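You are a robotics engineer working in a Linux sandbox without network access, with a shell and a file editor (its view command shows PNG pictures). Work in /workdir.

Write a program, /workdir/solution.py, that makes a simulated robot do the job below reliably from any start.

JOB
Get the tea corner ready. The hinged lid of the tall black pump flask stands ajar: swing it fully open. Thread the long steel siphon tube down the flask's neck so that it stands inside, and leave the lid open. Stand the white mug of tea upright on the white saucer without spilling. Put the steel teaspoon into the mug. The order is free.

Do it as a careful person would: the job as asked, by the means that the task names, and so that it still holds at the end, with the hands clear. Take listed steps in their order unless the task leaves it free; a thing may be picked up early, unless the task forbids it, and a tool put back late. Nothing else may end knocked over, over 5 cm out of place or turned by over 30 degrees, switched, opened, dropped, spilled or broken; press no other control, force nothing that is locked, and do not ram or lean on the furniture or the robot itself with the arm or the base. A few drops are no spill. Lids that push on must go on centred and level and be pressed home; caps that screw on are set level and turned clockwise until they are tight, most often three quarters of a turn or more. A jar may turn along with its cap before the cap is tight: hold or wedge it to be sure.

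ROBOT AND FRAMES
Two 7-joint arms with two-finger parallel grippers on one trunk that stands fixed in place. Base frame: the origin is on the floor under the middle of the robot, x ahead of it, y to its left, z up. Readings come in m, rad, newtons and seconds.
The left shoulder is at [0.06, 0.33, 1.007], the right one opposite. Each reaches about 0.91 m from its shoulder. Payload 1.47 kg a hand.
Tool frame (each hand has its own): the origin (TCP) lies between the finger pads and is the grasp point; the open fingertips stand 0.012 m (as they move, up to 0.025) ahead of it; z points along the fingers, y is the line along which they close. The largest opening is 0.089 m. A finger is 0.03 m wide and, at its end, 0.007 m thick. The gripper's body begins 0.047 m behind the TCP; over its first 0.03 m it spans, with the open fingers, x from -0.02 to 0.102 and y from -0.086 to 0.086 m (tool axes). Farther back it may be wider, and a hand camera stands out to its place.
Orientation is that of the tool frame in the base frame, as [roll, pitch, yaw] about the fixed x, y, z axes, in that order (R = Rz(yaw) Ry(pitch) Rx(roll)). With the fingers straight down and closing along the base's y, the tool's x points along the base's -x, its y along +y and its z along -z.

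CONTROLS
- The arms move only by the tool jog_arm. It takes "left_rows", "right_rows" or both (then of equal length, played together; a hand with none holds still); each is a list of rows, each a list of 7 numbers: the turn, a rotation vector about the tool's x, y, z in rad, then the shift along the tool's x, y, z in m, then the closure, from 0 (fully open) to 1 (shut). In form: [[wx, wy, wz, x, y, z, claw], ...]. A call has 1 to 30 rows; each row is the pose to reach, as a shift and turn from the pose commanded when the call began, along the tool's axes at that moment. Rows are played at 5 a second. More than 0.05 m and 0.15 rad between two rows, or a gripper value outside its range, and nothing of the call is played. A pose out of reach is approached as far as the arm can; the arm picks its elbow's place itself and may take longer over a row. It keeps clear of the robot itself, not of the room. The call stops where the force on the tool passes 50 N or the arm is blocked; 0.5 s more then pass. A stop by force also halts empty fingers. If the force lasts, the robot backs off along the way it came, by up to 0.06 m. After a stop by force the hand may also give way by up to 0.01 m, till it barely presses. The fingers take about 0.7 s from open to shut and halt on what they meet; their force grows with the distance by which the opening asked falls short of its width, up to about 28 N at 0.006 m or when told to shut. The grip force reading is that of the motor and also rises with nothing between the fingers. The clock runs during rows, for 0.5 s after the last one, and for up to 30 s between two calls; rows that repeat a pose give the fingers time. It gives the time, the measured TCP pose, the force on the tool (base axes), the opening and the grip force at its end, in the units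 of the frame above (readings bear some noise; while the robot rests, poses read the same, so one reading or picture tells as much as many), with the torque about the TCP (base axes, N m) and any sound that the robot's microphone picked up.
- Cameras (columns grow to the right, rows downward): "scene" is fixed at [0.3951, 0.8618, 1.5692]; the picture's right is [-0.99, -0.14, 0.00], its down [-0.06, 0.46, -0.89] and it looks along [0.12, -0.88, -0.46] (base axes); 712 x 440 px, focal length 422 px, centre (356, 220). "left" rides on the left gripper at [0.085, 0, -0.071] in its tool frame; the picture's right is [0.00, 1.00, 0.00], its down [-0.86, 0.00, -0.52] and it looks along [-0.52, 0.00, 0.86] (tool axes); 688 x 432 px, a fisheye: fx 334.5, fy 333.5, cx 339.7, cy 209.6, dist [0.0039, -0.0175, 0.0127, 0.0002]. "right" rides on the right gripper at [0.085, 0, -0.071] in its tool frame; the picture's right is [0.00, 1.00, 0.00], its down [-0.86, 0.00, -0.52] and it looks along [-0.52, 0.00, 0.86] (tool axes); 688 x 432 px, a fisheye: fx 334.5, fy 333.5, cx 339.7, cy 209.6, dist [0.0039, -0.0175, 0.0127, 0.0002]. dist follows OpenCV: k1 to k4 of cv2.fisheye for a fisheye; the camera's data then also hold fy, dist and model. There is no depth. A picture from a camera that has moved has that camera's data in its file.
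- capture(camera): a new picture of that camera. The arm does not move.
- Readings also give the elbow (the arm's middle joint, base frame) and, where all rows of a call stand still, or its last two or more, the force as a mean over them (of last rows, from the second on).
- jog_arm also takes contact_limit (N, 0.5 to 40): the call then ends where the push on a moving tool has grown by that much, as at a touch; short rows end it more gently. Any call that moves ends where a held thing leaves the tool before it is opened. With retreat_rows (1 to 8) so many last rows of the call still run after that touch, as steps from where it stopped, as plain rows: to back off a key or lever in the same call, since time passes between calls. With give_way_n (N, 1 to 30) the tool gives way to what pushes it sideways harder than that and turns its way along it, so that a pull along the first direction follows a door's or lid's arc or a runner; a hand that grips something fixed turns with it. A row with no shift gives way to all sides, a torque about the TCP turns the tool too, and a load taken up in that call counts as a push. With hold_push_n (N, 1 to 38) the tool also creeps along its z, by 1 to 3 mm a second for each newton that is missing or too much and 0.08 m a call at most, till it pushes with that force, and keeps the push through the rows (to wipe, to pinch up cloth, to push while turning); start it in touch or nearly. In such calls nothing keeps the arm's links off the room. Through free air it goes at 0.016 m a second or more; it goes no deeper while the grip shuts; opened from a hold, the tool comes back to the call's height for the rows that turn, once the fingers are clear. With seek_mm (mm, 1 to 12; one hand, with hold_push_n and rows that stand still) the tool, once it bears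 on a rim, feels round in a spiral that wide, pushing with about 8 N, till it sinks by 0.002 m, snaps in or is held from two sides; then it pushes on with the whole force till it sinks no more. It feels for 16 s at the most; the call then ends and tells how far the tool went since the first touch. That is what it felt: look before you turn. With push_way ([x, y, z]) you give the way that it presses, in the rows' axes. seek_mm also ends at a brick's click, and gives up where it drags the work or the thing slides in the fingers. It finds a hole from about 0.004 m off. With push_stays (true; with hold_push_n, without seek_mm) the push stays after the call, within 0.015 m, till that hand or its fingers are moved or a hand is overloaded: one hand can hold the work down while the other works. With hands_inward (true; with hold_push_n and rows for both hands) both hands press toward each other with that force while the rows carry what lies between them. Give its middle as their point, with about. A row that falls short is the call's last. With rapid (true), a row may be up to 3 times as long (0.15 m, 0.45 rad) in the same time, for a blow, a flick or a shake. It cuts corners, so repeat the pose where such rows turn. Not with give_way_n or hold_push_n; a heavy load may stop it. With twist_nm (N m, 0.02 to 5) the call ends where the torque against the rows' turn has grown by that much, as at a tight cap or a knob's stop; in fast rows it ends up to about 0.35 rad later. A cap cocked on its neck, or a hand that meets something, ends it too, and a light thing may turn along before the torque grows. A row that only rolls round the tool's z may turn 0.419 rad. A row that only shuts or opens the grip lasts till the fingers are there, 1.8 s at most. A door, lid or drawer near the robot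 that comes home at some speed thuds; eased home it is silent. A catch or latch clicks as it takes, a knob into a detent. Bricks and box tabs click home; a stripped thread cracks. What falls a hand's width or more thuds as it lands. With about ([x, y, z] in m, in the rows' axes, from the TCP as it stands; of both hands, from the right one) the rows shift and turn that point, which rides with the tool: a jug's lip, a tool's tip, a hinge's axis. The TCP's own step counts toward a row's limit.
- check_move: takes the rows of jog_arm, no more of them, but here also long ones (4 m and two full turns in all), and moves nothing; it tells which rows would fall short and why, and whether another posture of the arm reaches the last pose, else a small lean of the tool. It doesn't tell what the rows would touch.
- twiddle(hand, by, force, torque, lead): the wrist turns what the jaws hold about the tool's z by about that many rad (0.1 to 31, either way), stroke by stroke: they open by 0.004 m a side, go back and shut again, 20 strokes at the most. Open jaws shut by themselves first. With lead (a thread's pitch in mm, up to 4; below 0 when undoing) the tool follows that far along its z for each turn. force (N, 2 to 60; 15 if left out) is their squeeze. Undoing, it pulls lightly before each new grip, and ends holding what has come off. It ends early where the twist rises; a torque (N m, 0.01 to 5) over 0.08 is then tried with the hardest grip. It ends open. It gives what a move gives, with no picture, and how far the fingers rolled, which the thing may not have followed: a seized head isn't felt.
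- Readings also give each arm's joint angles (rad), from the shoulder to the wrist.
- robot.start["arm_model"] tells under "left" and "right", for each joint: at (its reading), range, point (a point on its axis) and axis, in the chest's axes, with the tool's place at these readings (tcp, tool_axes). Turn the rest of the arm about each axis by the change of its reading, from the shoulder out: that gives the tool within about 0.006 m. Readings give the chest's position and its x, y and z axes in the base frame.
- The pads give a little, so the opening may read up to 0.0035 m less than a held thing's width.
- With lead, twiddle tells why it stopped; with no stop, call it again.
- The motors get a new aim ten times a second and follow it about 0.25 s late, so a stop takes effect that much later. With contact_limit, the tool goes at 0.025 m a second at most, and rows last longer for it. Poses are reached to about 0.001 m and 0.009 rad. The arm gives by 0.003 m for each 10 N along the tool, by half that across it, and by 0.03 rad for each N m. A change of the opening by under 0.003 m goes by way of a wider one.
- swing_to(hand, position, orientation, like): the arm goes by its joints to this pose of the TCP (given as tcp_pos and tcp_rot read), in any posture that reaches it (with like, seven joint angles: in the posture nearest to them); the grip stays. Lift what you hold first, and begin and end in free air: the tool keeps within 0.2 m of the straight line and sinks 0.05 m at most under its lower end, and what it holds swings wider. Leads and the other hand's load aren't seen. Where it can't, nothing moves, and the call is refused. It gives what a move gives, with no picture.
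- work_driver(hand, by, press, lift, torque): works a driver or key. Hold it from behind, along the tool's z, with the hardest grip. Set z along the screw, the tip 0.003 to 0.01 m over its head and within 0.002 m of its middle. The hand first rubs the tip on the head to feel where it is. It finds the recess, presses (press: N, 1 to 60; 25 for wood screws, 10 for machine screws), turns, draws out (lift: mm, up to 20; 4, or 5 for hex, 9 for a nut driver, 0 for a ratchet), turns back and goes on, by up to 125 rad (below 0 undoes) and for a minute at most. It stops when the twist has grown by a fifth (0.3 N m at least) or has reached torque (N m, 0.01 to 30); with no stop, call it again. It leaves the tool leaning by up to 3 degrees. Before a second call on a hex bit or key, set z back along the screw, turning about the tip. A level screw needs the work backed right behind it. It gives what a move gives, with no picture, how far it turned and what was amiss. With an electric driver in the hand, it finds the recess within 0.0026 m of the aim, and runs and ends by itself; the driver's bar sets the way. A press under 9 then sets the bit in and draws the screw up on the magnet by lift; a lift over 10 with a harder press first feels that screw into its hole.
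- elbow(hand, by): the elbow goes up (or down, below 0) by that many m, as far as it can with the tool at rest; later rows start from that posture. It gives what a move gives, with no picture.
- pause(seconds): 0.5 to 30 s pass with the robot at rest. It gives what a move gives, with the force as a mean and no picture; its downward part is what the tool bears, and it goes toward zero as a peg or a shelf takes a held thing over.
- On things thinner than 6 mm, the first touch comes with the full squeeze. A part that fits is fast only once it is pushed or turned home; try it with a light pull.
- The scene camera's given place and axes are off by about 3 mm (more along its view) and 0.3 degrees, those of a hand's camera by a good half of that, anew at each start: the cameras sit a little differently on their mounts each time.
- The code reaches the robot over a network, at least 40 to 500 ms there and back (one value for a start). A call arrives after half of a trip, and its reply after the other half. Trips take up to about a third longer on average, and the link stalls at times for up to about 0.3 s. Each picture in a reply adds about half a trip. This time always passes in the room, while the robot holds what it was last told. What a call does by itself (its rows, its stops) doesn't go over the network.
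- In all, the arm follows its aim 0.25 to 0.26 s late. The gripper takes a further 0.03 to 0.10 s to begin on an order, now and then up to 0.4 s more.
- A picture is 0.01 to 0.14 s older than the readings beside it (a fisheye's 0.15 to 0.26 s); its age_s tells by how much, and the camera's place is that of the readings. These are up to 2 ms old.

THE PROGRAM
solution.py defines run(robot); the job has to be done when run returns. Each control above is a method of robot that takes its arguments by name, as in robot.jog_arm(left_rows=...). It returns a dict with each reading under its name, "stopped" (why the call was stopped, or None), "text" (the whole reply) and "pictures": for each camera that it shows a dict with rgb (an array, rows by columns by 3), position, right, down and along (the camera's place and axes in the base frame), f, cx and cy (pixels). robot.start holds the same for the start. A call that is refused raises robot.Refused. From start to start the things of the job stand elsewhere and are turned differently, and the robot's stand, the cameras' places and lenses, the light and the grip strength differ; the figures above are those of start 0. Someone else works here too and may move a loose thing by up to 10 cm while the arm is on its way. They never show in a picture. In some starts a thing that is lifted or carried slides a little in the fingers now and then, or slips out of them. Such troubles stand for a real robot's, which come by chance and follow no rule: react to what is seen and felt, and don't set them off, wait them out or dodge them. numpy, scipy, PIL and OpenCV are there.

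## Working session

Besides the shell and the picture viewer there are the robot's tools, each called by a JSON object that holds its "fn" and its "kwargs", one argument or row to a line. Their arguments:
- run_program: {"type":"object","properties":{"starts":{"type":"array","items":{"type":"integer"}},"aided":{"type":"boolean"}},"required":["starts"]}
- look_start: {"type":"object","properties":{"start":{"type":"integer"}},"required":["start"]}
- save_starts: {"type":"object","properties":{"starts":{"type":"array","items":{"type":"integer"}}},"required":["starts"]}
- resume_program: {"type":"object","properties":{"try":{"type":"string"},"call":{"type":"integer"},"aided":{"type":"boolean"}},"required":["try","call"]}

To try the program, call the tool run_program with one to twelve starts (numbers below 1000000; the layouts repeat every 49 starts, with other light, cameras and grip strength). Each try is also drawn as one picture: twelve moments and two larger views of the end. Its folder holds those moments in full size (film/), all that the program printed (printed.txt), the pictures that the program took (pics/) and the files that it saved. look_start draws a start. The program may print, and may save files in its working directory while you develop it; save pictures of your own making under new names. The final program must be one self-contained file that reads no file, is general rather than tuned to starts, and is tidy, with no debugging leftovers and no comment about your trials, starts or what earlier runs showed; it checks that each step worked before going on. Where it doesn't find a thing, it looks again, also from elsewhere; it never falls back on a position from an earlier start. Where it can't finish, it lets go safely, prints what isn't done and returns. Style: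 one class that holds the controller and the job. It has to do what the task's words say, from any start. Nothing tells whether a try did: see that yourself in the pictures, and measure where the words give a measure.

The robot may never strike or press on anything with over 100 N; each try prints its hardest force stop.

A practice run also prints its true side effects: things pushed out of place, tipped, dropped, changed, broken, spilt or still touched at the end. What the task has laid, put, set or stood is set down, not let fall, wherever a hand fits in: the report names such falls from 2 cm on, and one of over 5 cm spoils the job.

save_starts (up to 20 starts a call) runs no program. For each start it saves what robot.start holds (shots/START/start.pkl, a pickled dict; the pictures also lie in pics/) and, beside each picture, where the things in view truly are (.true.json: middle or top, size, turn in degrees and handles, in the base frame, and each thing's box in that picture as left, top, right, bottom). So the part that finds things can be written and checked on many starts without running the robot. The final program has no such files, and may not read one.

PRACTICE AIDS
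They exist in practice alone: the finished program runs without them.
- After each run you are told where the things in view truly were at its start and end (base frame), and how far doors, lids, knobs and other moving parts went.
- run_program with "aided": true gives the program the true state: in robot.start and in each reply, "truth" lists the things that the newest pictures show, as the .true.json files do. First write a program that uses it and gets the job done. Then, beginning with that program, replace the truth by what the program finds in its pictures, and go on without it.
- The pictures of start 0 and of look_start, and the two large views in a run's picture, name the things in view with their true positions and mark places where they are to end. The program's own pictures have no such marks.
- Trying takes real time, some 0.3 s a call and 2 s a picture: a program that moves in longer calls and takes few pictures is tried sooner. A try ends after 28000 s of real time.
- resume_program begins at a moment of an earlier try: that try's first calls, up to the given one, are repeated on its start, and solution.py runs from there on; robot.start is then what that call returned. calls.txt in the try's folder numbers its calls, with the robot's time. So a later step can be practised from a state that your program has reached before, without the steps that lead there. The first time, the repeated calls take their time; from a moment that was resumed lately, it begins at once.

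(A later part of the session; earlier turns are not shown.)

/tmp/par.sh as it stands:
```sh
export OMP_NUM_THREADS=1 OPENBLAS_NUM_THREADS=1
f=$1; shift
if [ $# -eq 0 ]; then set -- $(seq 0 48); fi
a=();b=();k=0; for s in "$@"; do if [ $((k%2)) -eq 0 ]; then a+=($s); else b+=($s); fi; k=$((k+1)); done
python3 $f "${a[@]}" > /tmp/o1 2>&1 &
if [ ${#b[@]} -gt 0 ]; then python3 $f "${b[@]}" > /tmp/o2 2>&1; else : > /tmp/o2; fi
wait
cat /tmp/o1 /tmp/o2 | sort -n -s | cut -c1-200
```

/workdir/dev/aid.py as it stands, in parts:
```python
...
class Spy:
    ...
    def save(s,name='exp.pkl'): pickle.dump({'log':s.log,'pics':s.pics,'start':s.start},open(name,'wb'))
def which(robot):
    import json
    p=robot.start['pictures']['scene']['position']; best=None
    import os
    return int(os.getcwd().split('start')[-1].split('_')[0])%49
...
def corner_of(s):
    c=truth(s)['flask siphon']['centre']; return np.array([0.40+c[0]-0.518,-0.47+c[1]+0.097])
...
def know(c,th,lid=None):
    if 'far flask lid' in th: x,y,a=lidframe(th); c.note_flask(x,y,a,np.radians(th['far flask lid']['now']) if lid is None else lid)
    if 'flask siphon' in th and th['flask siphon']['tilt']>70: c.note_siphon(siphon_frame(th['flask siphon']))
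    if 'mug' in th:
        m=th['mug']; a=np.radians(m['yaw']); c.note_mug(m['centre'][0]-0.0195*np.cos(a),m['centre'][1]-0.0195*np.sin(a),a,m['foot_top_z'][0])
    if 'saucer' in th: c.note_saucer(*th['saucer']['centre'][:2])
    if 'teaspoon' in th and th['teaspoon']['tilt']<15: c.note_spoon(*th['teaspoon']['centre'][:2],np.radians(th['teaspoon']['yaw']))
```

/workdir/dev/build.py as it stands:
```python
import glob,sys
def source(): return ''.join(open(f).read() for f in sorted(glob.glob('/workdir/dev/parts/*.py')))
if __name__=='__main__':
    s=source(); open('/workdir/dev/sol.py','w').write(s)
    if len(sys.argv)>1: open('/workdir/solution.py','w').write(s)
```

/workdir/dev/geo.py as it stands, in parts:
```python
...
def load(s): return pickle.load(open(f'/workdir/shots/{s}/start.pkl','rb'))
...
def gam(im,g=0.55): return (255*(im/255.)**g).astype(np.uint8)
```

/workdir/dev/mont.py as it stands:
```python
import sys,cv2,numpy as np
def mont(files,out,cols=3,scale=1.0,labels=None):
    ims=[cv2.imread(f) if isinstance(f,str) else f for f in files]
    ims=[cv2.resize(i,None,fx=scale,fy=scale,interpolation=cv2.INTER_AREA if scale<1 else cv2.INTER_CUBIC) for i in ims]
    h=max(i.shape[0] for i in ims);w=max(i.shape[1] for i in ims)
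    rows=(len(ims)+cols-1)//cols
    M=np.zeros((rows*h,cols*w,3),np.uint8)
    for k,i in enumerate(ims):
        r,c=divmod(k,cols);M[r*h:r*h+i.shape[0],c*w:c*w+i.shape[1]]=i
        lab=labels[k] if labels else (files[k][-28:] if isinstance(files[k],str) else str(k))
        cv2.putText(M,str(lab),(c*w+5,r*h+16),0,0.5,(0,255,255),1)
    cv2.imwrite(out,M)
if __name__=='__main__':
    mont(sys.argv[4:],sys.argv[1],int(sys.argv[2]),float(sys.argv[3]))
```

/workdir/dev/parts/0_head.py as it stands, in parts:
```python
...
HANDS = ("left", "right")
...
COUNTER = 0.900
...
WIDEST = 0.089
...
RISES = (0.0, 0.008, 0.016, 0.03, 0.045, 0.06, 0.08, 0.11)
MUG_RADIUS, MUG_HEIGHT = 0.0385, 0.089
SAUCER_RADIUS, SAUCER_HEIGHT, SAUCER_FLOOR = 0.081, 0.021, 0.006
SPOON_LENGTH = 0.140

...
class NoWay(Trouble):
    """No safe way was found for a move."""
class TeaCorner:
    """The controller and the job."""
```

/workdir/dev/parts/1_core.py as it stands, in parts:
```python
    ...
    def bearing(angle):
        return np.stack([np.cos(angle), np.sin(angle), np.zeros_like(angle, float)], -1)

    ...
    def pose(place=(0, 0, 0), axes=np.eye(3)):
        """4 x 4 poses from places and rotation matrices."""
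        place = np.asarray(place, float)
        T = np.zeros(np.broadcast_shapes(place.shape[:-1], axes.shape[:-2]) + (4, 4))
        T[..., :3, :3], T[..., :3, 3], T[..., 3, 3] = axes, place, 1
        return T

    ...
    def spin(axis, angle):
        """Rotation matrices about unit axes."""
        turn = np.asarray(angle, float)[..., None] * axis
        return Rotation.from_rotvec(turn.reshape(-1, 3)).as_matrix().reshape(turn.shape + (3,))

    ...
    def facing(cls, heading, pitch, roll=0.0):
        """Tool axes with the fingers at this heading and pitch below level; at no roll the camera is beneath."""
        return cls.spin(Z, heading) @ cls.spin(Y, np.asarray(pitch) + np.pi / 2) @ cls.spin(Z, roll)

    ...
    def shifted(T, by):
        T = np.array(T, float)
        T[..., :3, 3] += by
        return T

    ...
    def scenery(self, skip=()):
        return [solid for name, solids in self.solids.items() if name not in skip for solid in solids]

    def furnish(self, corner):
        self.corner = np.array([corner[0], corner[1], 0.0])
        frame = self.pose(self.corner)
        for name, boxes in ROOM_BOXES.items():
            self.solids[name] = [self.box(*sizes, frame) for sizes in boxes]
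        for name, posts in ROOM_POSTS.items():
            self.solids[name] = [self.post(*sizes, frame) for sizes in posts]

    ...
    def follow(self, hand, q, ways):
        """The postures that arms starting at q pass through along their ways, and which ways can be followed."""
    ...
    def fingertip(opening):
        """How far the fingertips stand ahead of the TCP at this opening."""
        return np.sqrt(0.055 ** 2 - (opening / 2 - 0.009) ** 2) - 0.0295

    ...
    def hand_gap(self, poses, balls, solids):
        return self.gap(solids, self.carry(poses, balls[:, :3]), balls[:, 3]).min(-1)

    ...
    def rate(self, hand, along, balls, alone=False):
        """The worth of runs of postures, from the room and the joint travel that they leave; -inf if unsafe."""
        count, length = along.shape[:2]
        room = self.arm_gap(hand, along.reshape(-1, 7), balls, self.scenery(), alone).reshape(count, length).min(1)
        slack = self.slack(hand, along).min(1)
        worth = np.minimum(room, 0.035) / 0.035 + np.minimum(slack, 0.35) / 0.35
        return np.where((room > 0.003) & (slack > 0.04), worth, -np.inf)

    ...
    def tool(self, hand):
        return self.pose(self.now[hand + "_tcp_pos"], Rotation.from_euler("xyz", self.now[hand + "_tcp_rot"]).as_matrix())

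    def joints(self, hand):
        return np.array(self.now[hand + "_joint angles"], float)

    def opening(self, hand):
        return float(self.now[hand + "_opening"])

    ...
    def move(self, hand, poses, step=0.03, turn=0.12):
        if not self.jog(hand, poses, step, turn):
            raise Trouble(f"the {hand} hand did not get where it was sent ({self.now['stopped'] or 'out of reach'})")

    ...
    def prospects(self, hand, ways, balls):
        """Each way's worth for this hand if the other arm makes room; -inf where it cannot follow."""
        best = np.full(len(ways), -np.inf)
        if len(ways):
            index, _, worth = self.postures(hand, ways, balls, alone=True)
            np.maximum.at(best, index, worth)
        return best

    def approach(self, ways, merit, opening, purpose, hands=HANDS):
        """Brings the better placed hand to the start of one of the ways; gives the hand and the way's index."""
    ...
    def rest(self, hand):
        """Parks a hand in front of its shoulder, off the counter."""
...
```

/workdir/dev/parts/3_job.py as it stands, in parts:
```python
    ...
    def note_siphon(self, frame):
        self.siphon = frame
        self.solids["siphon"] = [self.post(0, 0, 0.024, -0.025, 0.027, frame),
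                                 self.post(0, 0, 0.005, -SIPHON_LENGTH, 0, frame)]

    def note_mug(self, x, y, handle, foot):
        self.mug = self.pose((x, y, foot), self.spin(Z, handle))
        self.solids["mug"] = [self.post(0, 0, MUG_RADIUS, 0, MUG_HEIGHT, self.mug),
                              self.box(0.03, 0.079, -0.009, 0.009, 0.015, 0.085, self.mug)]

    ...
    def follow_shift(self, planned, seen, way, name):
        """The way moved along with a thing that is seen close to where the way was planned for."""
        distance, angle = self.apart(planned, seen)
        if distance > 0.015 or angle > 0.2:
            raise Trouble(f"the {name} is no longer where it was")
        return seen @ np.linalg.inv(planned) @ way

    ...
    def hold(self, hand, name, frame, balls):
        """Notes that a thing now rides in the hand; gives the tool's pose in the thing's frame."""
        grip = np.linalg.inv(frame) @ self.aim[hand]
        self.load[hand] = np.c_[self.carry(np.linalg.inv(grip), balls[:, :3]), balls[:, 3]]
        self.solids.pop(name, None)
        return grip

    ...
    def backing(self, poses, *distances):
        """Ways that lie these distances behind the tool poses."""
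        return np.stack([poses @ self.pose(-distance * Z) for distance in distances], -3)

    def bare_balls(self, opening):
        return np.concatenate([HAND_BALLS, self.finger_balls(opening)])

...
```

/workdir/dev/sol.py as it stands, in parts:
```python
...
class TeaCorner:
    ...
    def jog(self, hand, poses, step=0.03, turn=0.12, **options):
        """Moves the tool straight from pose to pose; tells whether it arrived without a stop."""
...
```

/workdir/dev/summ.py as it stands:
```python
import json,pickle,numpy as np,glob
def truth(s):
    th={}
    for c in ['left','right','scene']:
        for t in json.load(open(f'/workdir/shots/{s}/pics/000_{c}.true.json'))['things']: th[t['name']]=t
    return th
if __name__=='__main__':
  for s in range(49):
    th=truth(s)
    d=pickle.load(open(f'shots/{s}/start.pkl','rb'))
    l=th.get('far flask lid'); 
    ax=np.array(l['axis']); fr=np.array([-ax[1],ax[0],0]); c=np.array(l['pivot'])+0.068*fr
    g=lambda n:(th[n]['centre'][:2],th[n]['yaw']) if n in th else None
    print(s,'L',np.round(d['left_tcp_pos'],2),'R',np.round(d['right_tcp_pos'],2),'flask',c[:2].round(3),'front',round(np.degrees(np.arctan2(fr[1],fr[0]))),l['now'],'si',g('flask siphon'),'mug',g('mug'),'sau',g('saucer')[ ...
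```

{"fn": "run_program", "kwargs": {
  "starts": [16,2,21,0],
  "aided": true
}}

```text
start 16: the program crashed; ended at 0 s after 1 calls; force stops 0; side effects: none; picture: runs/010_start16/film.png
truly, at the start (base frame, m): far flask lid middle [0.746, -0.303, 1.243], turned to 34.3 degrees (shut 0.0, open 95.0); flask siphon middle [0.518, -0.097, 0.915], turned 148.0 degrees; flask top [0.739, -0.298, 0.949], turned -125.0 degrees; mug middle [0.7, 0.209, 0.945], turned 90.0 degrees; saucer middle [0.521, 0.225, 0.911], turned 12.0 degrees; teaspoon middle [0.59, 0.07, 0.907], turned 0.0 degrees
truly, at the end (base frame, m): far flask lid middle [0.746, -0.303, 1.243], turned to 34.3 degrees (shut 0.0, open 95.0); flask siphon middle [0.518, -0.097, 0.915], turned 148.0 degrees; flask top [0.739, -0.298, 0.949], turned -125.0 degrees; mug middle [0.7, 0.209, 0.945], turned 90.0 degrees; saucer middle [0.521, 0.225, 0.911], turned 12.0 degrees; teaspoon middle [0.59, 0.07, 0.907], turned 0.0 degrees
truly, parts that move: far flask lid turns from 0 (shut) to 95 (open) degrees: 34.3 at the start, 34.3 to 34.3 on the way, 34.3 at the end
Traceback (most recent call last):
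  File "solution.py", line 7, in run
    try: c.open_lid()
         ~~~~~~~~~~^^
  File "/workdir/dev/sol.py", line 610, in open_lid
    self.find_flask()
    ~~~~~~~~~~~~~~~^^
  File "/workdir/dev/oracle.py", line 11, in find_flask
    th=s.truth(); know(s,{'far flask lid':th['far flask lid']}); print('flask',np.round(lidframe(th),3),th['far flask lid']['now'],th['pump flask']['tilt'])
                                                                                                                                   ~~^^^^^^^^^^^^^^
KeyError: 'pump flask'

start 2: the program crashed; ended at 0 s after 1 calls; force stops 0; side effects: none; picture: runs/010_start2/film.png
truly, at the start (base frame, m): far flask lid middle [0.754, -0.278, 1.243], turned to 34.3 degrees (shut 0.0, open 95.0); flask siphon middle [0.518, -0.097, 0.915], turned 148.0 degrees; flask top [0.761, -0.275, 0.949], turned 115.0 degrees; mug middle [0.682, 0.228, 0.945], turned -165.0 degrees; saucer middle [0.507, 0.206, 0.911], turned 78.0 degrees; teaspoon middle [0.59, 0.07, 0.907], turned 0.0 degrees; far flask pump middle [0.729, -0.29, 1.251], slid to -0.0 (shut 0.0, open 0.022)
truly, at the end (base frame, m): far flask lid middle [0.754, -0.278, 1.243], turned to 34.3 degrees (shut 0.0, open 95.0); flask siphon middle [0.518, -0.097, 0.915], turned 148.0 degrees; flask top [0.761, -0.275, 0.949], turned 115.0 degrees; mug middle [0.682, 0.228, 0.945], turned -165.0 degrees; saucer middle [0.507, 0.206, 0.911], turned 78.0 degrees; teaspoon middle [0.59, 0.07, 0.907], turned 0.0 degrees; far flask pump middle [0.729, -0.29, 1.251], slid to -0.0 (shut 0.0, open 0.022)
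truly, parts that move: far flask lid turns from 0 (shut) to 95 (open) degrees: 34.3 at the start, 34.3 to 34.3 on the way, 34.3 at the end; far flask pump slides from 0 (shut) to 22 (open) mm: -0 at the start, -0 to -0 on the way, -0 at the end
Traceback (most recent call last):
  File "solution.py", line 7, in run
    try: c.open_lid()
         ~~~~~~~~~~^^
  File "/workdir/dev/sol.py", line 610, in open_lid
    self.find_flask()
    ~~~~~~~~~~~~~~~^^
  File "/workdir/dev/oracle.py", line 11, in find_flask
    th=s.truth(); know(s,{'far flask lid':th['far flask lid']}); print('flask',np.round(lidframe(th),3),th['far flask lid']['now'],th['pump flask']['tilt'])
                                                                                                                                   ~~^^^^^^^^^^^^^^
KeyError: 'pump flask'

start 21: the program ran to its end; ended at 115 s after 42 calls; force stops 0; side effects: none; picture: runs/010_start21/film.png
truly, at the start (base frame, m): far flask lid middle [0.679, -0.268, 1.243], turned to 34.3 degrees (shut 0.0, open 95.0); flask siphon middle [0.418, -0.147, 0.915], turned 148.0 degrees; mug middle [0.589, 0.181, 0.945], turned -25.0 degrees; saucer middle [0.414, 0.119, 0.911], turned 90.0 degrees; teaspoon middle [0.512, 0.005, 0.907], turned 1.0 degrees; far flask pump middle [0.652, -0.265, 1.251], slid to -0.0 (shut 0.0, open 0.022); pump flask middle [0.7, -0.27, 1.046], turned 84.0 degrees
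truly, at the end (base frame, m): far flask lid middle [0.591, -0.26, 1.263], turned to 95.0 degrees (shut 0.0, open 95.0); flask siphon middle [0.686, -0.271, 1.074], turned -105.0 degrees; mug middle [0.589, 0.181, 0.945], turned -25.0 degrees; saucer middle [0.414, 0.119, 0.911], turned 90.0 degrees; teaspoon middle [0.512, 0.005, 0.907], turned 1.0 degrees; far flask pump middle [0.571, -0.258, 1.243], slid to -0.0 (shut 0.0, open 0.022); bottle cap middle [0.676, 0.014, 1.187], turned -140.0 degrees; bottle cap middle [0.823, -0.017, 1.187], turned -65.0 degrees; pump flask middle [0.699, -0.27, 1.046], turned 84.0 degrees; water bottle middle [0.676, 0.014, 1.045], turned -140.0 degrees; bottle cap middle [0.753, 0.088, 1.187], turned -132.0 degrees; water bottle middle [0.823, -0.017, 1.045], turned -65.0 degrees; water bottle middle [0.753, 0.088, 1.045], turned -132.0 degrees; soap bottle flip cap middle [0.755, 0.154, 1.106], turned to 152.0 degrees (shut 0.0, open 160.0); far window handle middle [0.897, -0.068, 1.545], turned to 0.0 degrees (shut 0.0, open 90.0)
truly, parts that move: far flask lid turns from 0 (shut) to 95 (open) degrees: 34.3 at the start, 34.1 to 95 on the way, 95 at the end; far flask pump slides from 0 (shut) to 22 (open) mm: -0 at the start, -0 to -0 on the way, -0 at the end; soap bottle flip cap turns from 0 (shut) to 160 (open) degrees: 152 at the start, 152 to 152 on the way, 152 at the end; far window handle turns from 0 (shut) to 90 (open) degrees: 0 at the start, 0 to 0 on the way, 0 at the end
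flask [ 0.687 -0.269 -0.101] 34.3 0
flask [ 0.687 -0.269 -0.101] 34.3 0
take lid right 0.0531 [0.5, 0.0, 0.2]
let go [-1.3, 1.1, 0.2] None
before flask siphon {'centre': [0.418, -0.147, 0.915], 'yaw': 148.0, 'tilt': 84, 'foot_top_z': [0.877, 0.954]}
flask [ 0.686 -0.27  -0.111] 94.7 0
siphon [0.418, -0.147, 0.915] 148.0 84
siphon [0.418, -0.147, 0.915] 148.0 84
take siphon right 0.0464 [-0.7, -0.4, 0.1]
rise 0.06
flask [ 0.686 -0.27  -0.111] 94.7 0
arrived True (np.float64(0.0), np.float64(2.9802322387695312e-08))
let go [0.1, 0.8, -0.3] None
before flask siphon {'centre': [0.684, -0.271, 1.133], 'yaw': 120.0, 'tilt': 20, 'foot_top_z': [1.014, 1.253]}
end flask siphon {'centre': [0.686, -0.271, 1.074], 'yaw': -105.0, 'tilt': 1, 'foot_top_z': [0.955, 1.193]}
end pump flask {'centre': [0.699, -0.27, 1.046], 'yaw': 84.0, 'tilt': 0, 'foot_top_z': [0.9, 1.192]}

start 0: the program ran to its end; ended at 147 s after 55 calls; force stops 0; side effects: none; picture: runs/010_start0/film.png
truly, at the start (base frame, m): far flask lid middle [0.651, -0.247, 1.243], turned to 34.3 degrees (shut 0.0, open 95.0); flask siphon middle [0.518, -0.097, 0.915], turned 148.0 degrees; mug middle [0.716, 0.236, 0.945], turned 72.0 degrees; saucer middle [0.512, 0.213, 0.911], turned -72.0 degrees; teaspoon middle [0.59, 0.07, 0.907], turned 0.0 degrees; pump flask middle [0.654, -0.226, 1.046], turned 171.0 degrees
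truly, at the end (base frame, m): far flask lid middle [0.638, -0.333, 1.263], turned to 95.0 degrees (shut 0.0, open 95.0); flask siphon middle [0.658, -0.237, 1.074], turned 121.0 degrees; mug middle [0.716, 0.236, 0.945], turned 72.0 degrees; saucer middle [0.512, 0.213, 0.911], turned -72.0 degrees; teaspoon middle [0.59, 0.07, 0.907], turned 0.0 degrees
truly, parts that move: far flask lid turns from 0 (shut) to 95 (open) degrees: 34.3 at the start, 34.3 to 95 on the way, 95 at the end; soap bottle flip cap turns from 0 (shut) to 160 (open) degrees: 152 at the start, 152 to 152 on the way, 152 at the end; far flask pump slides from 0 (shut) to 22 (open) mm: -0 at the start, -0 to -0 on the way, -0 at the end
flask [ 0.652 -0.239  1.42 ] 34.3 0
flask [ 0.652 -0.239  1.42 ] 34.3 0
let go [1.0, 1.7, -0.5] None
before flask siphon {'centre': [0.518, -0.097, 0.915], 'yaw': 148.0, 'tilt': 84, 'foot_top_z': [0.877, 0.954]}
flask [ 0.652 -0.239  1.42 ] 95.0 0
siphon [0.518, -0.097, 0.915] 148.0 84
siphon [0.518, -0.097, 0.915] 148.0 84
take siphon's tube right 0.0075 [-0.3, -0.6, 0.4]
let go [-0.4, 0.3, -0.4] stopped in row 7 (right hand): the force on the tool changed by as much as was asked; the commanded pose now lies on the row's line, as far along as the tool got
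before flask siphon {'centre': [0.464, 0.003, 0.916], 'yaw': 148.0, 'tilt': 85, 'foot_top_z': [0.878, 0.953]}
siphon [0.464, 0.003, 0.915] 152.0 84
siphon [0.464, 0.003, 0.915] 152.0 84
take siphon right 0.0466 [0.0, -0.4, 0.5]
rise 0.016
flask [ 0.652 -0.239  1.42 ] 95.0 0
arrived True (np.float64(0.0), np.float64(0.0))
let go [-0.5, -0.6, -0.8] None
before flask siphon {'centre': [0.66, -0.231, 1.09], 'yaw': 118.0, 'tilt': 11, 'foot_top_z': [0.968, 1.213]}
end flask siphon {'centre': [0.658, -0.237, 1.074], 'yaw': 121.0, 'tilt': 2, 'foot_top_z': [0.954, 1.193]}
end pump flask {'centre': [0.654, -0.226, 1.046], 'yaw': 171.0, 'tilt': 0, 'foot_top_z': [0.9, 1.192]}
```

```bash
cd /workdir
python3 - <<'E'
import sys; sys.path.insert(0,'/workdir/dev')
from aid import *
from geo import *
from mont import mont
ims=[]
for r in ('21','0'):
    e=pickle.load(open(f'runs/010_start{r}/exp.pkl','rb'))
    P=[p for p in e['pics'] if p['name']!='scene']
    ims+=[gam(p['rgb'][...,::-1],0.7) for p in (P[:8] if r=='21' else P[-4:])]
mont(ims,'view/m.png',3,0.75)
E
```

```text
(no output)
```

View /workdir/view/m.png

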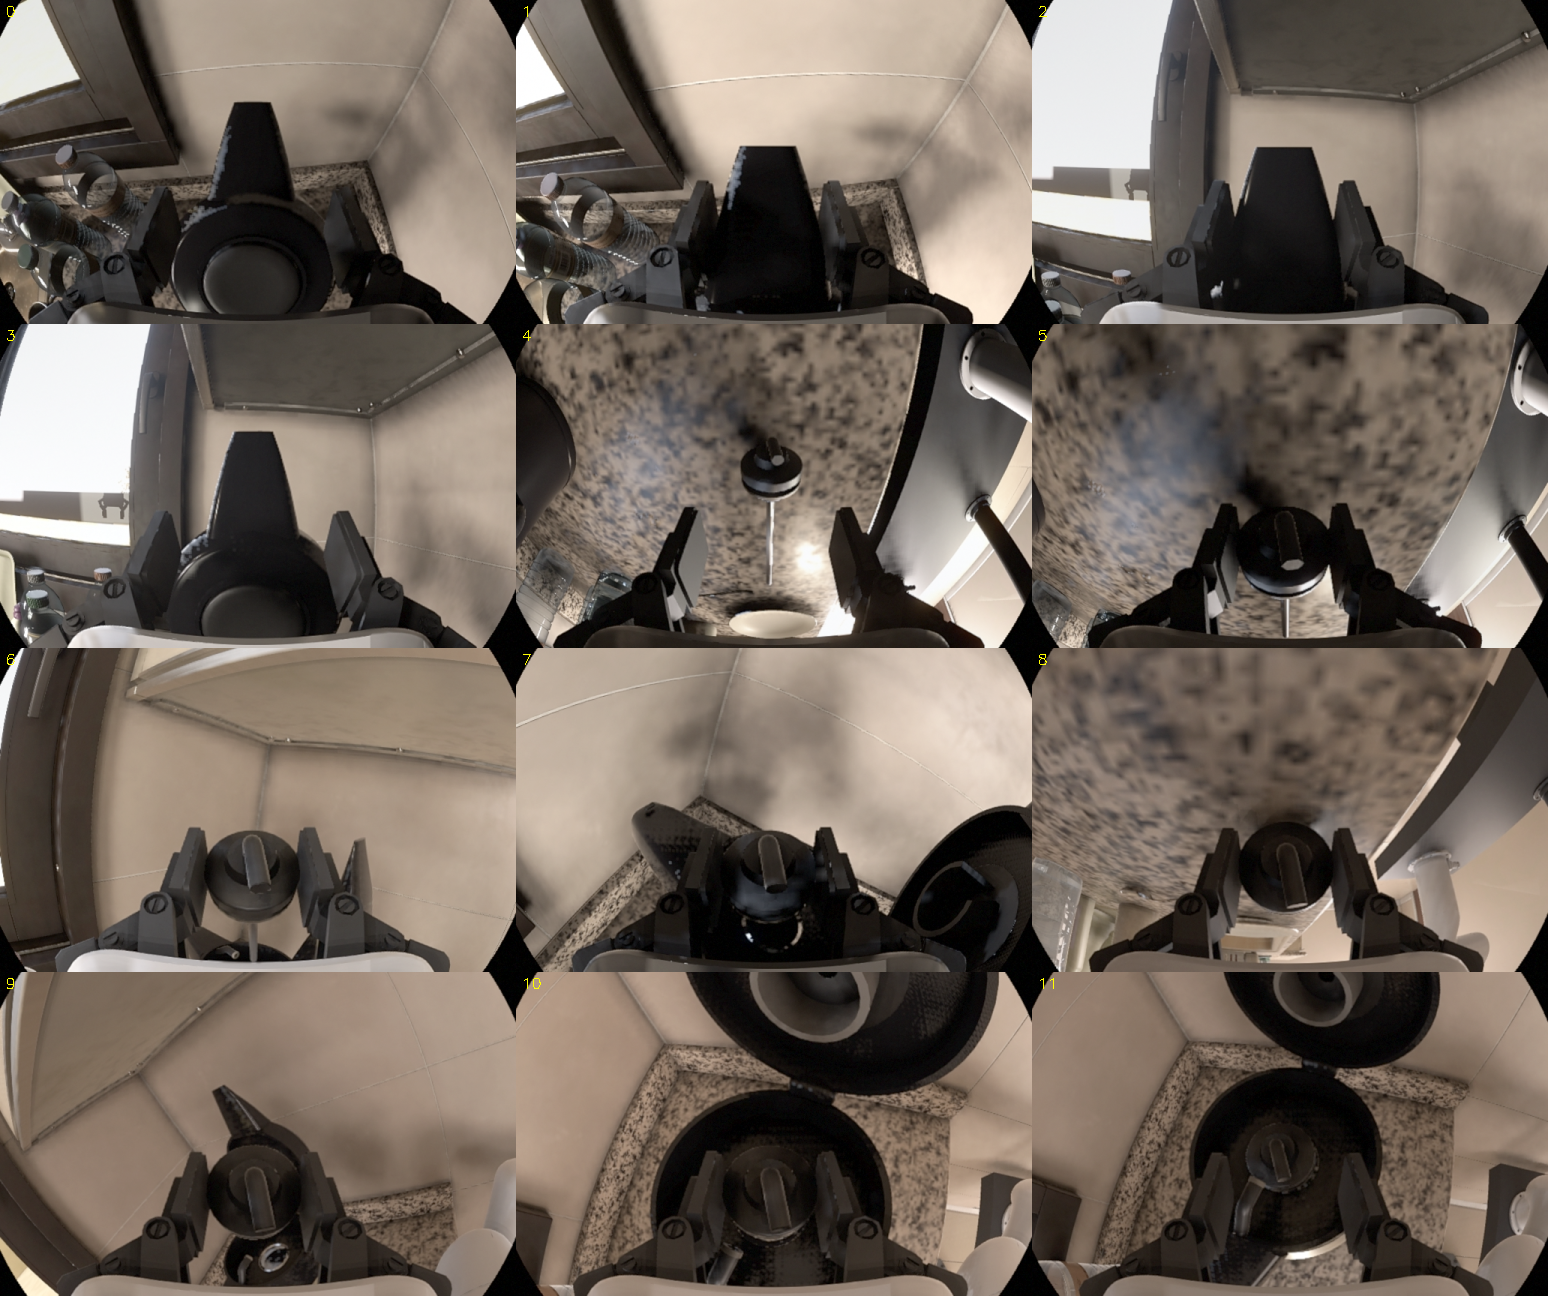

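```bash
cd /workdir && cat >> dev/parts/3_job.py <<'E'

    # ---------------------------------------------------------------- the mug

    def mug_carries(self, mug, grips, height):
        """Tool ways that carry the upright mug straight to above the saucer, for several turns of it."""
        turns = np.array([0, 0.4, -0.4, 0.8, -0.8, 1.3, -1.3, 2.0, -2.0])
        heading = np.arctan2(mug[1, 0], mug[0, 0])
        start, part = np.r_[mug[:2, 3], COUNTER + height], np.linspace(0, 1, 6)
        places = start + part[:, None] * (np.r_[self.saucer[:2], start[2]] - start)
        frames = self.pose(places, self.spin(Z, heading + turns[:, None] * part))
        frames = np.concatenate([frames, self.pose(self.saucer, frames[:, -1:, :3, :3])], 1)
        free = self.hand_gap(frames, MUG_BALLS, self.scenery(["counter", "mug", "saucer"])).min(1) > 0.003
        ways = frames[free, None] @ grips[:, None]
        ways = np.concatenate([ways, self.backing(ways[:, :, -1], 0.07)], 2)
        return ways, np.broadcast_to(-0.3 * np.abs(turns[free, None]), ways.shape[:2])

    def pick_mug(self):
        """Takes the mug from above, across its body; gives the hand and the tool's pose in the mug's frame."""
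        heading, pitch, roll = (part.ravel() for part in np.meshgrid(
            np.arange(24) * np.pi / 12, np.radians([88, 72, 56]), (0, np.pi)))
        axes = self.facing(heading, pitch, roll)
        grips = self.pose((0, 0, MUG_HEIGHT - 0.018) - 0.004 * axes[..., 2], axes)
        reaches, balls = self.backing(self.mug @ grips, 0.09, 0.045, 0.0), self.bare_balls(WIDEST)
        free = (self.hand_gap(reaches, balls, self.solids["mug"]).min(1) > 0.003) & (np.abs(np.sin(heading)) < 0.8)
        carries, merit = self.mug_carries(self.mug, grips[free], MUG_CARRY)
        merit = (merit + pitch[free] - 0.7 * np.abs(np.sin(heading[free]))).ravel()
        ways = np.concatenate([np.broadcast_to(reaches[free], carries.shape[:2] + (3, 4, 4)), carries], 2)
        ways = ways.reshape(-1, *ways.shape[2:])
        room = self.hand_gap(ways, balls, self.scenery(["mug"])).min(1)
        merit, planned = merit + np.minimum(room, 0.03) / 0.03, self.mug
        good = np.array([k for k in np.argsort(-merit) if room[k] > 0.008][:300], int)
        hand, k = self.approach(ways[good], merit[good], WIDEST, "to the mug")
        self.check_mug(hand)
        self.take(hand, self.follow_shift(planned, self.mug, ways[good[k], :3], "mug"), (0.066, 0.083), "mug")
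        return hand, self.hold(hand, "mug", self.mug, MUG_BALLS)

    def carry_mug(self, hand, grip):
        """Carries the mug low and level to above the saucer; gives the poses that set it down and back away."""
        for height in (MUG_CARRY, 0.06, 0.11):
            ways, merit = self.mug_carries(self.aim[hand] @ np.linalg.inv(grip), grip[None], height)
            ways, merit, balls = ways[:, 0], merit[:, 0], self.bare_balls(WIDEST)
            along, good = self.follow(hand, np.tile(self.joints(hand), (len(ways), 1)), ways)
            good &= self.hand_gap(ways, balls, self.scenery()).min(1) > 0.005
            worth = np.where(good, self.rate(hand, along, balls) + merit, -np.inf)
            if np.isfinite(worth).any():
                way = ways[np.argmax(worth)]
                self.move(hand, way[:-2], step=0.008, turn=0.05)
                return way[-2:]
        raise NoWay("no safe way found to the saucer")

    def place_mug(self):
        self.find_saucer()
        self.find_mug()
        hand, grip = self.pick_mug()
        down, away = self.carry_mug(hand, grip)
        self.move(hand, [self.shifted(down, 0.006 * Z)], step=0.006)
        self.jog(hand, [self.shifted(down, -0.005 * Z)], step=0.002, contact_limit=3)
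        mug = self.aim[hand] @ np.linalg.inv(grip)
        self.let_go(hand, WIDEST, [self.aim[hand] @ np.linalg.inv(down) @ away])
        self.note_mug(*mug[:2, 3], np.arctan2(mug[1, 0], mug[0, 0]), self.saucer[2])

    # ---------------------------------------------------------------- the spoon

    def spoon_grips(self):
        """Tool poses in the spoon's frame: across its handle, at several slants, the camera on either side."""
        slant, roll = (part.ravel() for part in np.meshgrid(np.radians([0, 12, 24]), (0, np.pi)))
        axes = self.facing(0.0, np.pi / 2 - slant, roll)
        tips = np.c_[np.full(len(slant), -0.047), 0 * slant, 0.0015 + 0.015 * np.sin(slant)]
        return self.pose(tips - self.fingertip(0.01) * axes[..., 2], axes)

    def spoon_dips(self, grips):
        """Tool ways that stand the spoon in the mug, leaning toward its rim, and back away: ways and their grips."""
        grip, heading, twist = (part.ravel() for part in np.meshgrid(
            np.arange(len(grips)), np.arange(16) * np.pi / 8, (-0.9, 0.0, 0.9)))
        out, up, lean = np.array([(0.004, MUG_HEIGHT + 0.045, 0.3), (0.002, MUG_HEIGHT, 0.3), (0.006, 0.045, 0.36),
                                  (0.012, 0.009, 0.42)]).T
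        tips = self.mug[:3, 3] + self.bearing(heading)[:, None] * out[:, None] + Z * up[:, None]
        axes = self.spin(Z, heading)[:, None] @ self.spin(Y, np.pi / 2 - lean) @ self.spin(X, twist)[:, None]
        ways = self.pose(tips, axes) @ self.pose((-SPOON_LENGTH / 2, 0, -0.008)) @ grips[grip, None]
        ways = np.concatenate([ways, self.shifted(self.backing(ways[:, -1], 0.05), 0.015 * Z)], 1)
        free = self.hand_gap(ways, self.bare_balls(0.025), self.scenery(["spoon"])).min(1) > 0.002
        return ways[free], grip[free], -0.4 * np.abs(twist[free])

    def pick_spoon(self):
        """Takes the spoon by its handle and lifts it; gives the hand and the tool's pose in the spoon's frame."""
        grips, balls = self.spoon_grips(), self.bare_balls(SPOON_OPENING)
        dips, dip_grip, dip_merit = self.spoon_dips(grips)
        ways = np.stack([self.shifted(self.spoon @ grips, up * Z) for up in (0.075, 0.025, 0.0)], 1)
        room = self.hand_gap(ways, balls, self.scenery(["counter", "spoon"])).min(1)
        merits = {}
        for hand in HANDS:
            merits[hand] = np.full(len(grips), -np.inf)
            np.maximum.at(merits[hand], dip_grip, self.prospects(hand, dips, balls) + dip_merit)
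            merits[hand] += np.where(room > 0.003, np.minimum(room, 0.02) / 0.02, -np.inf)
        hand = max(HANDS, key=lambda hand: np.max(merits[hand] + self.prospects(hand, ways, balls)))
        planned, good = self.spoon, np.isfinite(merits[hand])
        way = ways[good][self.approach(ways[good], merits[hand][good], SPOON_OPENING, "to the spoon", [hand])[1]]
        self.check_spoon(hand)
        way = self.follow_shift(planned, self.spoon, way, "spoon")
        self.take(hand, way, (0.0012, 0.02), "spoon")
        grip = self.hold(hand, "spoon", self.spoon, SPOON_BALLS)
        self.move(hand, way[1::-1], step=0.012)
        return hand, grip

    def place_spoon(self):
        self.find_mug()
        self.find_spoon()
        hand, grip = self.pick_spoon()
        ways, _, merit = self.spoon_dips(grip[None])
        way = ways[self.approach(ways, merit, None, "to the mug", [hand])[1]]
        self.jog(hand, way[:-1], step=0.005, contact_limit=2.5)
        self.let_go(hand, 0.025, [self.aim[hand] @ np.linalg.inv(way[-2]) @ way[-1]])
E
python3 - <<'E'
p='/workdir/dev/parts/0_head.py'; s=open(p).read()
s=s.replace('MUG_RADIUS, MUG_HEIGHT = 0.0385, 0.089','''MUG_RADIUS, MUG_HEIGHT, MUG_CARRY = 0.0385, 0.089, 0.03
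MUG_BALLS = np.array([(0, 0, .03, .042), (0, 0, .06, .042), (.058, 0, .05, .024)])''')
s=s.replace('SPOON_LENGTH = 0.140','''SPOON_LENGTH, SPOON_OPENING = 0.140, 0.034
SPOON_BALLS = np.array([(x, 0, .008, r) for x, r in [(-.06, .01), (-.02, .008), (.005, .008), (.03, .012), (.052, .018)]])''')
open(p,'w').write(s)
E
python3 dev/build.py
cat > dev/oracle.py <<'E'
from aid import *
class Oracle(TeaCorner):
    def truth(s,cam='scene'):
        r=s.robot.capture(camera=cam); th={t['name']:t for t in r['truth']}; return th
    def show(s,tag,*names):
        th=s.truth()
        for n in names:
            t=th.get(n)
            if t: print(tag,n,[t[k] for k in ('centre','yaw','tilt','now','foot_top_z') if k in t])
    def only(s,name,cam='scene'):
        th=s.truth(cam)
        if name in th: know(s,{name:th[name]}); t=th[name]; print(' ',name,[t[k] for k in ('centre','yaw','tilt','now') if k in t])
        else: print('  no',name)
    def find_flask(s): s.only('far flask lid')
    def check_flask(s,h): s.only('far flask lid',h)
    def find_mug(s): s.only('mug')
    def check_mug(s,h): s.only('mug',h)
    def find_saucer(s): s.only('saucer')
    def find_spoon(s): s.only('teaspoon')
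    def check_spoon(s,h): s.only('teaspoon',h)
    def find_siphon(s):
        t=s.truth().get('flask siphon')
        if t: s.note_siphon(s.pose(np.array(t['centre'])+0.092*s.siphon[:3,2],s.siphon[:3,:3])); print('  siphon',t['centre'],t['yaw'],t['tilt'])
    def check_siphon(s,h): s.find_siphon(); s.robot.capture(camera=h)
    def take(s,h,way,w,n):
        try: TeaCorner.take(s,h,way,w,n)
        finally: print('take',n,h,s.opening(h),s.now[h+'_ft_force']); s.robot.capture(camera=h)
    def let_go(s,h,o,way):
        print('let go',s.now[h+'_ft_force'],s.opening(h),(s.now['stopped'] or '')[:20],s.tool(h)[:3,3]); s.show('before',*s.watch); s.robot.capture(camera=h); TeaCorner.let_go(s,h,o,way); s.robot.capture(camera=h)
    watch=()
E
cat > solution.py <<'E'
import sys
sys.path.insert(0,'/workdir/dev')
from oracle import *
def run(robot):
    s=which(robot); r=Spy(robot,False); c=Oracle(r); c.furnish(corner_of(s)); know(c,truth(s))
    try:
        for step,n in ((c.place_mug,'mug'),(c.place_spoon,'teaspoon')):
            c.watch=[n]
            try: step(); c.show('after',n)
            except Trouble as e: print('TROUBLE',e)
        for h in HANDS: c.rest(h)
    finally: r.save()
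E
```

```text
(no output)
```

{"fn": "run_program", "kwargs": {
  "starts": [16,9,21],
  "aided": true
}}

```text
start 16: the program ran to its end; ended at 47 s after 29 calls; force stops 0; side effects: none; picture: runs/011_start16/film.png
truly, at the start (base frame, m): far flask lid middle [0.746, -0.303, 1.243], turned to 34.3 degrees (shut 0.0, open 95.0); flask siphon middle [0.518, -0.097, 0.915], turned 148.0 degrees; flask top [0.739, -0.298, 0.949], turned -125.0 degrees; mug middle [0.7, 0.209, 0.945], turned 90.0 degrees; saucer middle [0.521, 0.225, 0.911], turned 12.0 degrees; teaspoon middle [0.59, 0.07, 0.907], turned 0.0 degrees
truly, at the end (base frame, m): far flask lid middle [0.746, -0.303, 1.243], turned to 34.3 degrees (shut 0.0, open 95.0); flask siphon middle [0.518, -0.097, 0.915], turned 148.0 degrees; flask top [0.739, -0.298, 0.949], turned -125.0 degrees; mug middle [0.522, 0.245, 0.952], turned 90.0 degrees; saucer middle [0.521, 0.225, 0.911], turned 12.0 degrees; teaspoon middle [0.59, 0.068, 0.907], turned 0.0 degrees
truly, parts that move: far flask lid turns from 0 (shut) to 95 (open) degrees: 34.3 at the start, 34.3 to 34.3 on the way, 34.3 at the end; soap bottle flip cap turns from 0 (shut) to 160 (open) degrees: 152 at the start, 152 to 152 on the way, 152 at the end; tap lever turns from 0 (shut) to 45 (open) degrees: -0 at the start, -0 to -0 on the way, -0 at the end; tap spout turns from 0 (shut) to 115 (open) degrees: 0 at the start, 0 to 0 on the way, 0 at the end
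  saucer [[0.521, 0.225, 0.911], 12.0, 0]
  mug [[0.7, 0.209, 0.945], 90.0, 0]
  mug [[0.7, 0.209, 0.945], 90.0, 0]
take mug left 0.0761 [0.6, -0.5, 0.1]
let go [-0.9, 0.7, -2.3] 0.0761 stopped in row 5 (le [0.522 0.227 0.982]
before mug [[0.522, 0.245, 0.952], 90.0, 0, [0.907, 0.997]]
after mug [[0.522, 0.245, 0.952], 90.0, 0, [0.907, 0.997]]
  mug [[0.522, 0.245, 0.952], 90.0, 0]
  teaspoon [[0.59, 0.07, 0.907], 0.0, 0]
  teaspoon [[0.59, 0.07, 0.907], 0.0, 0]
take spoon left 0.034 [0.9, 0.1, 0.1]
TROUBLE the fingers missed the spoon

start 9: the program ran to its end; ended at 82 s after 37 calls; force stops 0; side effects: cover saucer tipped; cover saucer was pushed out of place; cover saucer is still touched; picture: runs/011_start9/film.png
truly, at the start (base frame, m): far flask lid middle [0.617, -0.612, 1.243], turned to 34.3 degrees (shut 0.0, open 95.0); flask siphon middle [0.318, -0.447, 0.915], turned 148.0 degrees; mug middle [0.5, -0.141, 0.945], turned 90.0 degrees; saucer middle [0.305, -0.136, 0.911], turned -119.0 degrees; teaspoon middle [0.477, -0.417, 0.907], turned -161.0 degrees; tap spout middle [0.651, 0.196, 1.162], turned to 0.0 degrees (shut 0.0, open 115.0); tray middle [0.752, 0.157, 1.042], turned -90.0 degrees; tap lever middle [0.684, 0.067, 0.974], turned to -0.0 degrees (shut 0.0, open 45.0); sponge middle [0.699, 0.53, 0.935]
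truly, at the end (base frame, m): far flask lid middle [0.617, -0.612, 1.243], turned to 34.3 degrees (shut 0.0, open 95.0); flask siphon middle [0.318, -0.447, 0.915], turned 148.0 degrees; mug middle [0.306, -0.118, 0.945], turned 90.0 degrees; saucer middle [0.179, -0.057, 0.816], turned -88.0 degrees; teaspoon middle [0.291, -0.122, 0.968], turned -46.0 degrees; bottle cap middle [0.576, -0.286, 1.187], turned -140.0 degrees; water bottle middle [0.576, -0.286, 1.045], turned -140.0 degrees; bottle cap middle [0.653, -0.212, 1.187], turned -132.0 degrees; tap spout middle [0.651, 0.196, 1.162], turned to 0.0 degrees (shut 0.0, open 115.0); soap bottle flip cap middle [0.655, -0.146, 1.106], turned to 152.0 degrees (shut 0.0, open 160.0); water bottle middle [0.653, -0.212, 1.045], turned -132.0 degrees; bottle cap middle [0.723, -0.317, 1.187], turned -65.0 degrees; far flask pump middle [0.643, -0.606, 1.251], slid to -0.0 (shut 0.0, open 0.022)
truly, parts that move: far flask lid turns from 0 (shut) to 95 (open) degrees: 34.3 at the start, 34.3 to 34.3 on the way, 34.3 at the end; tap spout turns from 0 (shut) to 115 (open) degrees: 0 at the start, 0 to 0 on the way, 0 at the end; tap lever turns from 0 (shut) to 45 (open) degrees: -0 at the start, -0 to -0 on the way, -0 at the end; soap bottle flip cap turns from 0 (shut) to 160 (open) degrees: 152 at the start, 152 to 152 on the way, 152 at the end; far flask pump slides from 0 (shut) to 22 (open) mm: -0 at the start, -0 to -0 on the way, -0 at the end
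  saucer [[0.305, -0.136, 0.911], -119.0, 0]
  mug [[0.5, -0.141, 0.945], 90.0, 0]
  mug [[0.5, -0.141, 0.945], 90.0, 0]
take mug left 0.0763 [0.0, -0.2, 2.5]
let go [-1.1, 0.3, -2.7] 0.077 stopped in row 2 (le [ 0.306 -0.135  0.997]
before mug [[0.306, -0.118, 0.945], 90.0, 0, [0.9, 0.99]]
after mug [[0.306, -0.118, 0.945], 90.0, 0, [0.9, 0.989]]
  mug [[0.306, -0.118, 0.945], 90.0, 0]
  teaspoon [[0.477, -0.417, 0.907], -161.0, 0]
  teaspoon [[0.477, -0.417, 0.907], -161.0, 0]
take spoon right 0.0083 [-0.2, 0.4, -0.4]
let go [0.4, 0.1, -0.8] 0.0083  [ 0.293 -0.125  1.024]
before teaspoon [[0.294, -0.126, 0.973], -46.0, 66, [0.907, 1.04]]
after teaspoon [[0.291, -0.122, 0.968], -46.0, 63, [0.902, 1.033]]

start 21: the program ran to its end; ended at 70 s after 30 calls; force stops 0; side effects: none; picture: runs/011_start21/film.png
truly, at the start (base frame, m): far flask lid middle [0.679, -0.268, 1.243], turned to 34.3 degrees (shut 0.0, open 95.0); flask siphon middle [0.418, -0.147, 0.915], turned 148.0 degrees; mug middle [0.589, 0.181, 0.945], turned -25.0 degrees; saucer middle [0.414, 0.119, 0.911], turned 90.0 degrees; teaspoon middle [0.512, 0.005, 0.907], turned 1.0 degrees; far flask pump middle [0.652, -0.265, 1.251], slid to -0.0 (shut 0.0, open 0.022); pump flask middle [0.7, -0.27, 1.046], turned 84.0 degrees
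truly, at the end (base frame, m): far flask lid middle [0.679, -0.268, 1.243], turned to 34.3 degrees (shut 0.0, open 95.0); flask siphon middle [0.418, -0.147, 0.915], turned 148.0 degrees; mug middle [0.432, 0.11, 0.952], turned -25.0 degrees; saucer middle [0.414, 0.119, 0.911], turned 90.0 degrees; teaspoon middle [0.512, 0.001, 0.907], turned 7.0 degrees; far flask pump middle [0.652, -0.265, 1.251], slid to -0.0 (shut 0.0, open 0.022); pump flask middle [0.7, -0.27, 1.046], turned 84.0 degrees
truly, parts that move: far flask lid turns from 0 (shut) to 95 (open) degrees: 34.3 at the start, 34.3 to 34.3 on the way, 34.3 at the end; far flask pump slides from 0 (shut) to 22 (open) mm: -0 at the start, -0 to -0 on the way, -0 at the end; tap spout turns from 0 (shut) to 115 (open) degrees: 0 at the start, 0 to 0 on the way, 0 at the end; soap bottle flip cap turns from 0 (shut) to 160 (open) degrees: 152 at the start, 152 to 152 on the way, 152 at the end; tap lever turns from 0 (shut) to 45 (open) degrees: -0 at the start, -0 to -0 on the way, -0 at the end
  saucer [[0.414, 0.119, 0.911], 90.0, 0]
  mug [[0.589, 0.181, 0.945], -25.0, 0]
  mug [[0.589, 0.181, 0.945], -25.0, 0]
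take mug left 0.0764 [0.2, 0.1, 1.3]
let go [0.0, 0.0, -3.1] 0.0764 stopped in row 4 (le [0.414 0.119 0.982]
before mug [[0.432, 0.11, 0.952], -25.0, 0, [0.907, 0.997]]
after mug [[0.432, 0.11, 0.952], -25.0, 0, [0.907, 0.997]]
  mug [[0.432, 0.11, 0.952], -25.0, 0]
  teaspoon [[0.512, 0.005, 0.907], 1.0, 0]
  teaspoon [[0.512, 0.005, 0.907], 1.0, 0]
take spoon left 0.0338 [-0.4, -0.3, 0.2]
TROUBLE the fingers missed the spoon
```

```bash
cd /workdir && python3 - <<'E'
import sys; sys.path.insert(0,'/workdir/dev')
from aid import *
from geo import *
from mont import mont
ims=[]
for r in ('9','21'):
    e=pickle.load(open(f'runs/011_start{r}/exp.pkl','rb'))
    for k,(n,kw,x) in enumerate(e['log']):
        h='left' if 'left_rows' in kw else 'right'
        m=[t for t in x.get('truth',[]) if t['name'] in('mug','teaspoon')]
        if (r=='9' and k<12) or (r=='21' and k>9): print(r,k,h[0],x['time_s'],len(kw[h+'_rows']),x[h+'_tcp_pos'],x[h+'_ft_force'],x[h+'_opening'],(x['stopped'] or '')[:30],[l for l in x['text'].split('\n') if 'sound' in l.lower()])
    P=[p for p in e['pics'] if p['name']!='scene']
    ims+=[gam(p['rgb'][...,::-1],0.7) for p in ([P[k] for k in (1,2,4,5,6,7)] if r=='9' else [P[1],P[4],P[5]])]
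mont(ims,'view/m.png',3,0.7)
E
```

```text
9 0 l 24.5 30 [0.4999, -0.1329, 1.0609] [0.2, 0.4, 0.1] 0.0885  []
9 1 l 25.9 4 [0.5003, -0.1462, 1.018] [0.2, -0.1, 0.2] 0.0885  []
9 2 l 28.3 9 [0.4991, -0.16, 0.9756] [-0.3, -0.2, -0.3] 0.0885  []
9 3 l 30.0 2 [0.4996, -0.1597, 0.976] [0.0, -0.2, 2.5] 0.0763  []
9 4 l 36.5 29 [0.3045, -0.1343, 1.0044] [0.8, 0.6, -3.7] 0.077  []
9 5 l 37.6 3 [0.306, -0.1348, 0.9968] [-2.5, 3.0, 12.9] 0.077  []
9 6 l 38.7 11 [0.3059, -0.135, 0.997] [-1.1, 0.3, -2.7] 0.077 stopped in row 2 (left hand):  []
9 7 l 40.1 2 [0.3048, -0.1349, 0.997] [-0.1, 0.3, 0.2] 0.0887  []
9 8 l 41.8 6 [0.305, -0.1132, 1.0642] [-0.4, -0.1, -0.2] 0.0887  []
9 9 l 48.6 14 [0.3083, 0.3289, 1.2322] [-0.3, -0.1, 0.1] 0.0887  []
9 10 r 50.0 2 [0.0684, -0.7303, 1.2294] [0.7, 0.1, 0.0] 0.0336  []
9 11 r 55.4 21 [0.5217, -0.4015, 1.0024] [-0.3, 0.0, 0.2] 0.0336  []
21 10 l 51.2 2 [0.4118, 0.1213, 1.0536] [0.1, -0.1, 0.5] 0.0341  []
21 11 l 53.6 5 [0.4611, 0.0047, 1.0061] [0.4, -0.4, 0.3] 0.0341  []
21 12 l 56.2 5 [0.4591, 0.0055, 0.9566] [-0.8, -0.6, -0.5] 0.0341  []
21 13 l 58.2 5 [0.4587, 0.0057, 0.9294] [0.3, 0.2, -0.3] 0.0341  []
21 14 l 60.0 2 [0.459, 0.0059, 0.9298] [0.1, 0.9, 0.2] 0.0  []
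21 15 l 61.6 2 [0.4589, 0.0059, 0.9297] [-0.5, -0.2, -0.3] 0.0338  []
21 16 l 63.7 6 [0.4604, 0.0042, 1.0049] [-0.4, -0.3, 0.2] 0.0338  []
21 17 l 69.6 13 [0.3096, 0.3279, 1.2279] [-0.1, -0.7, 1.1] 0.0338  []
```

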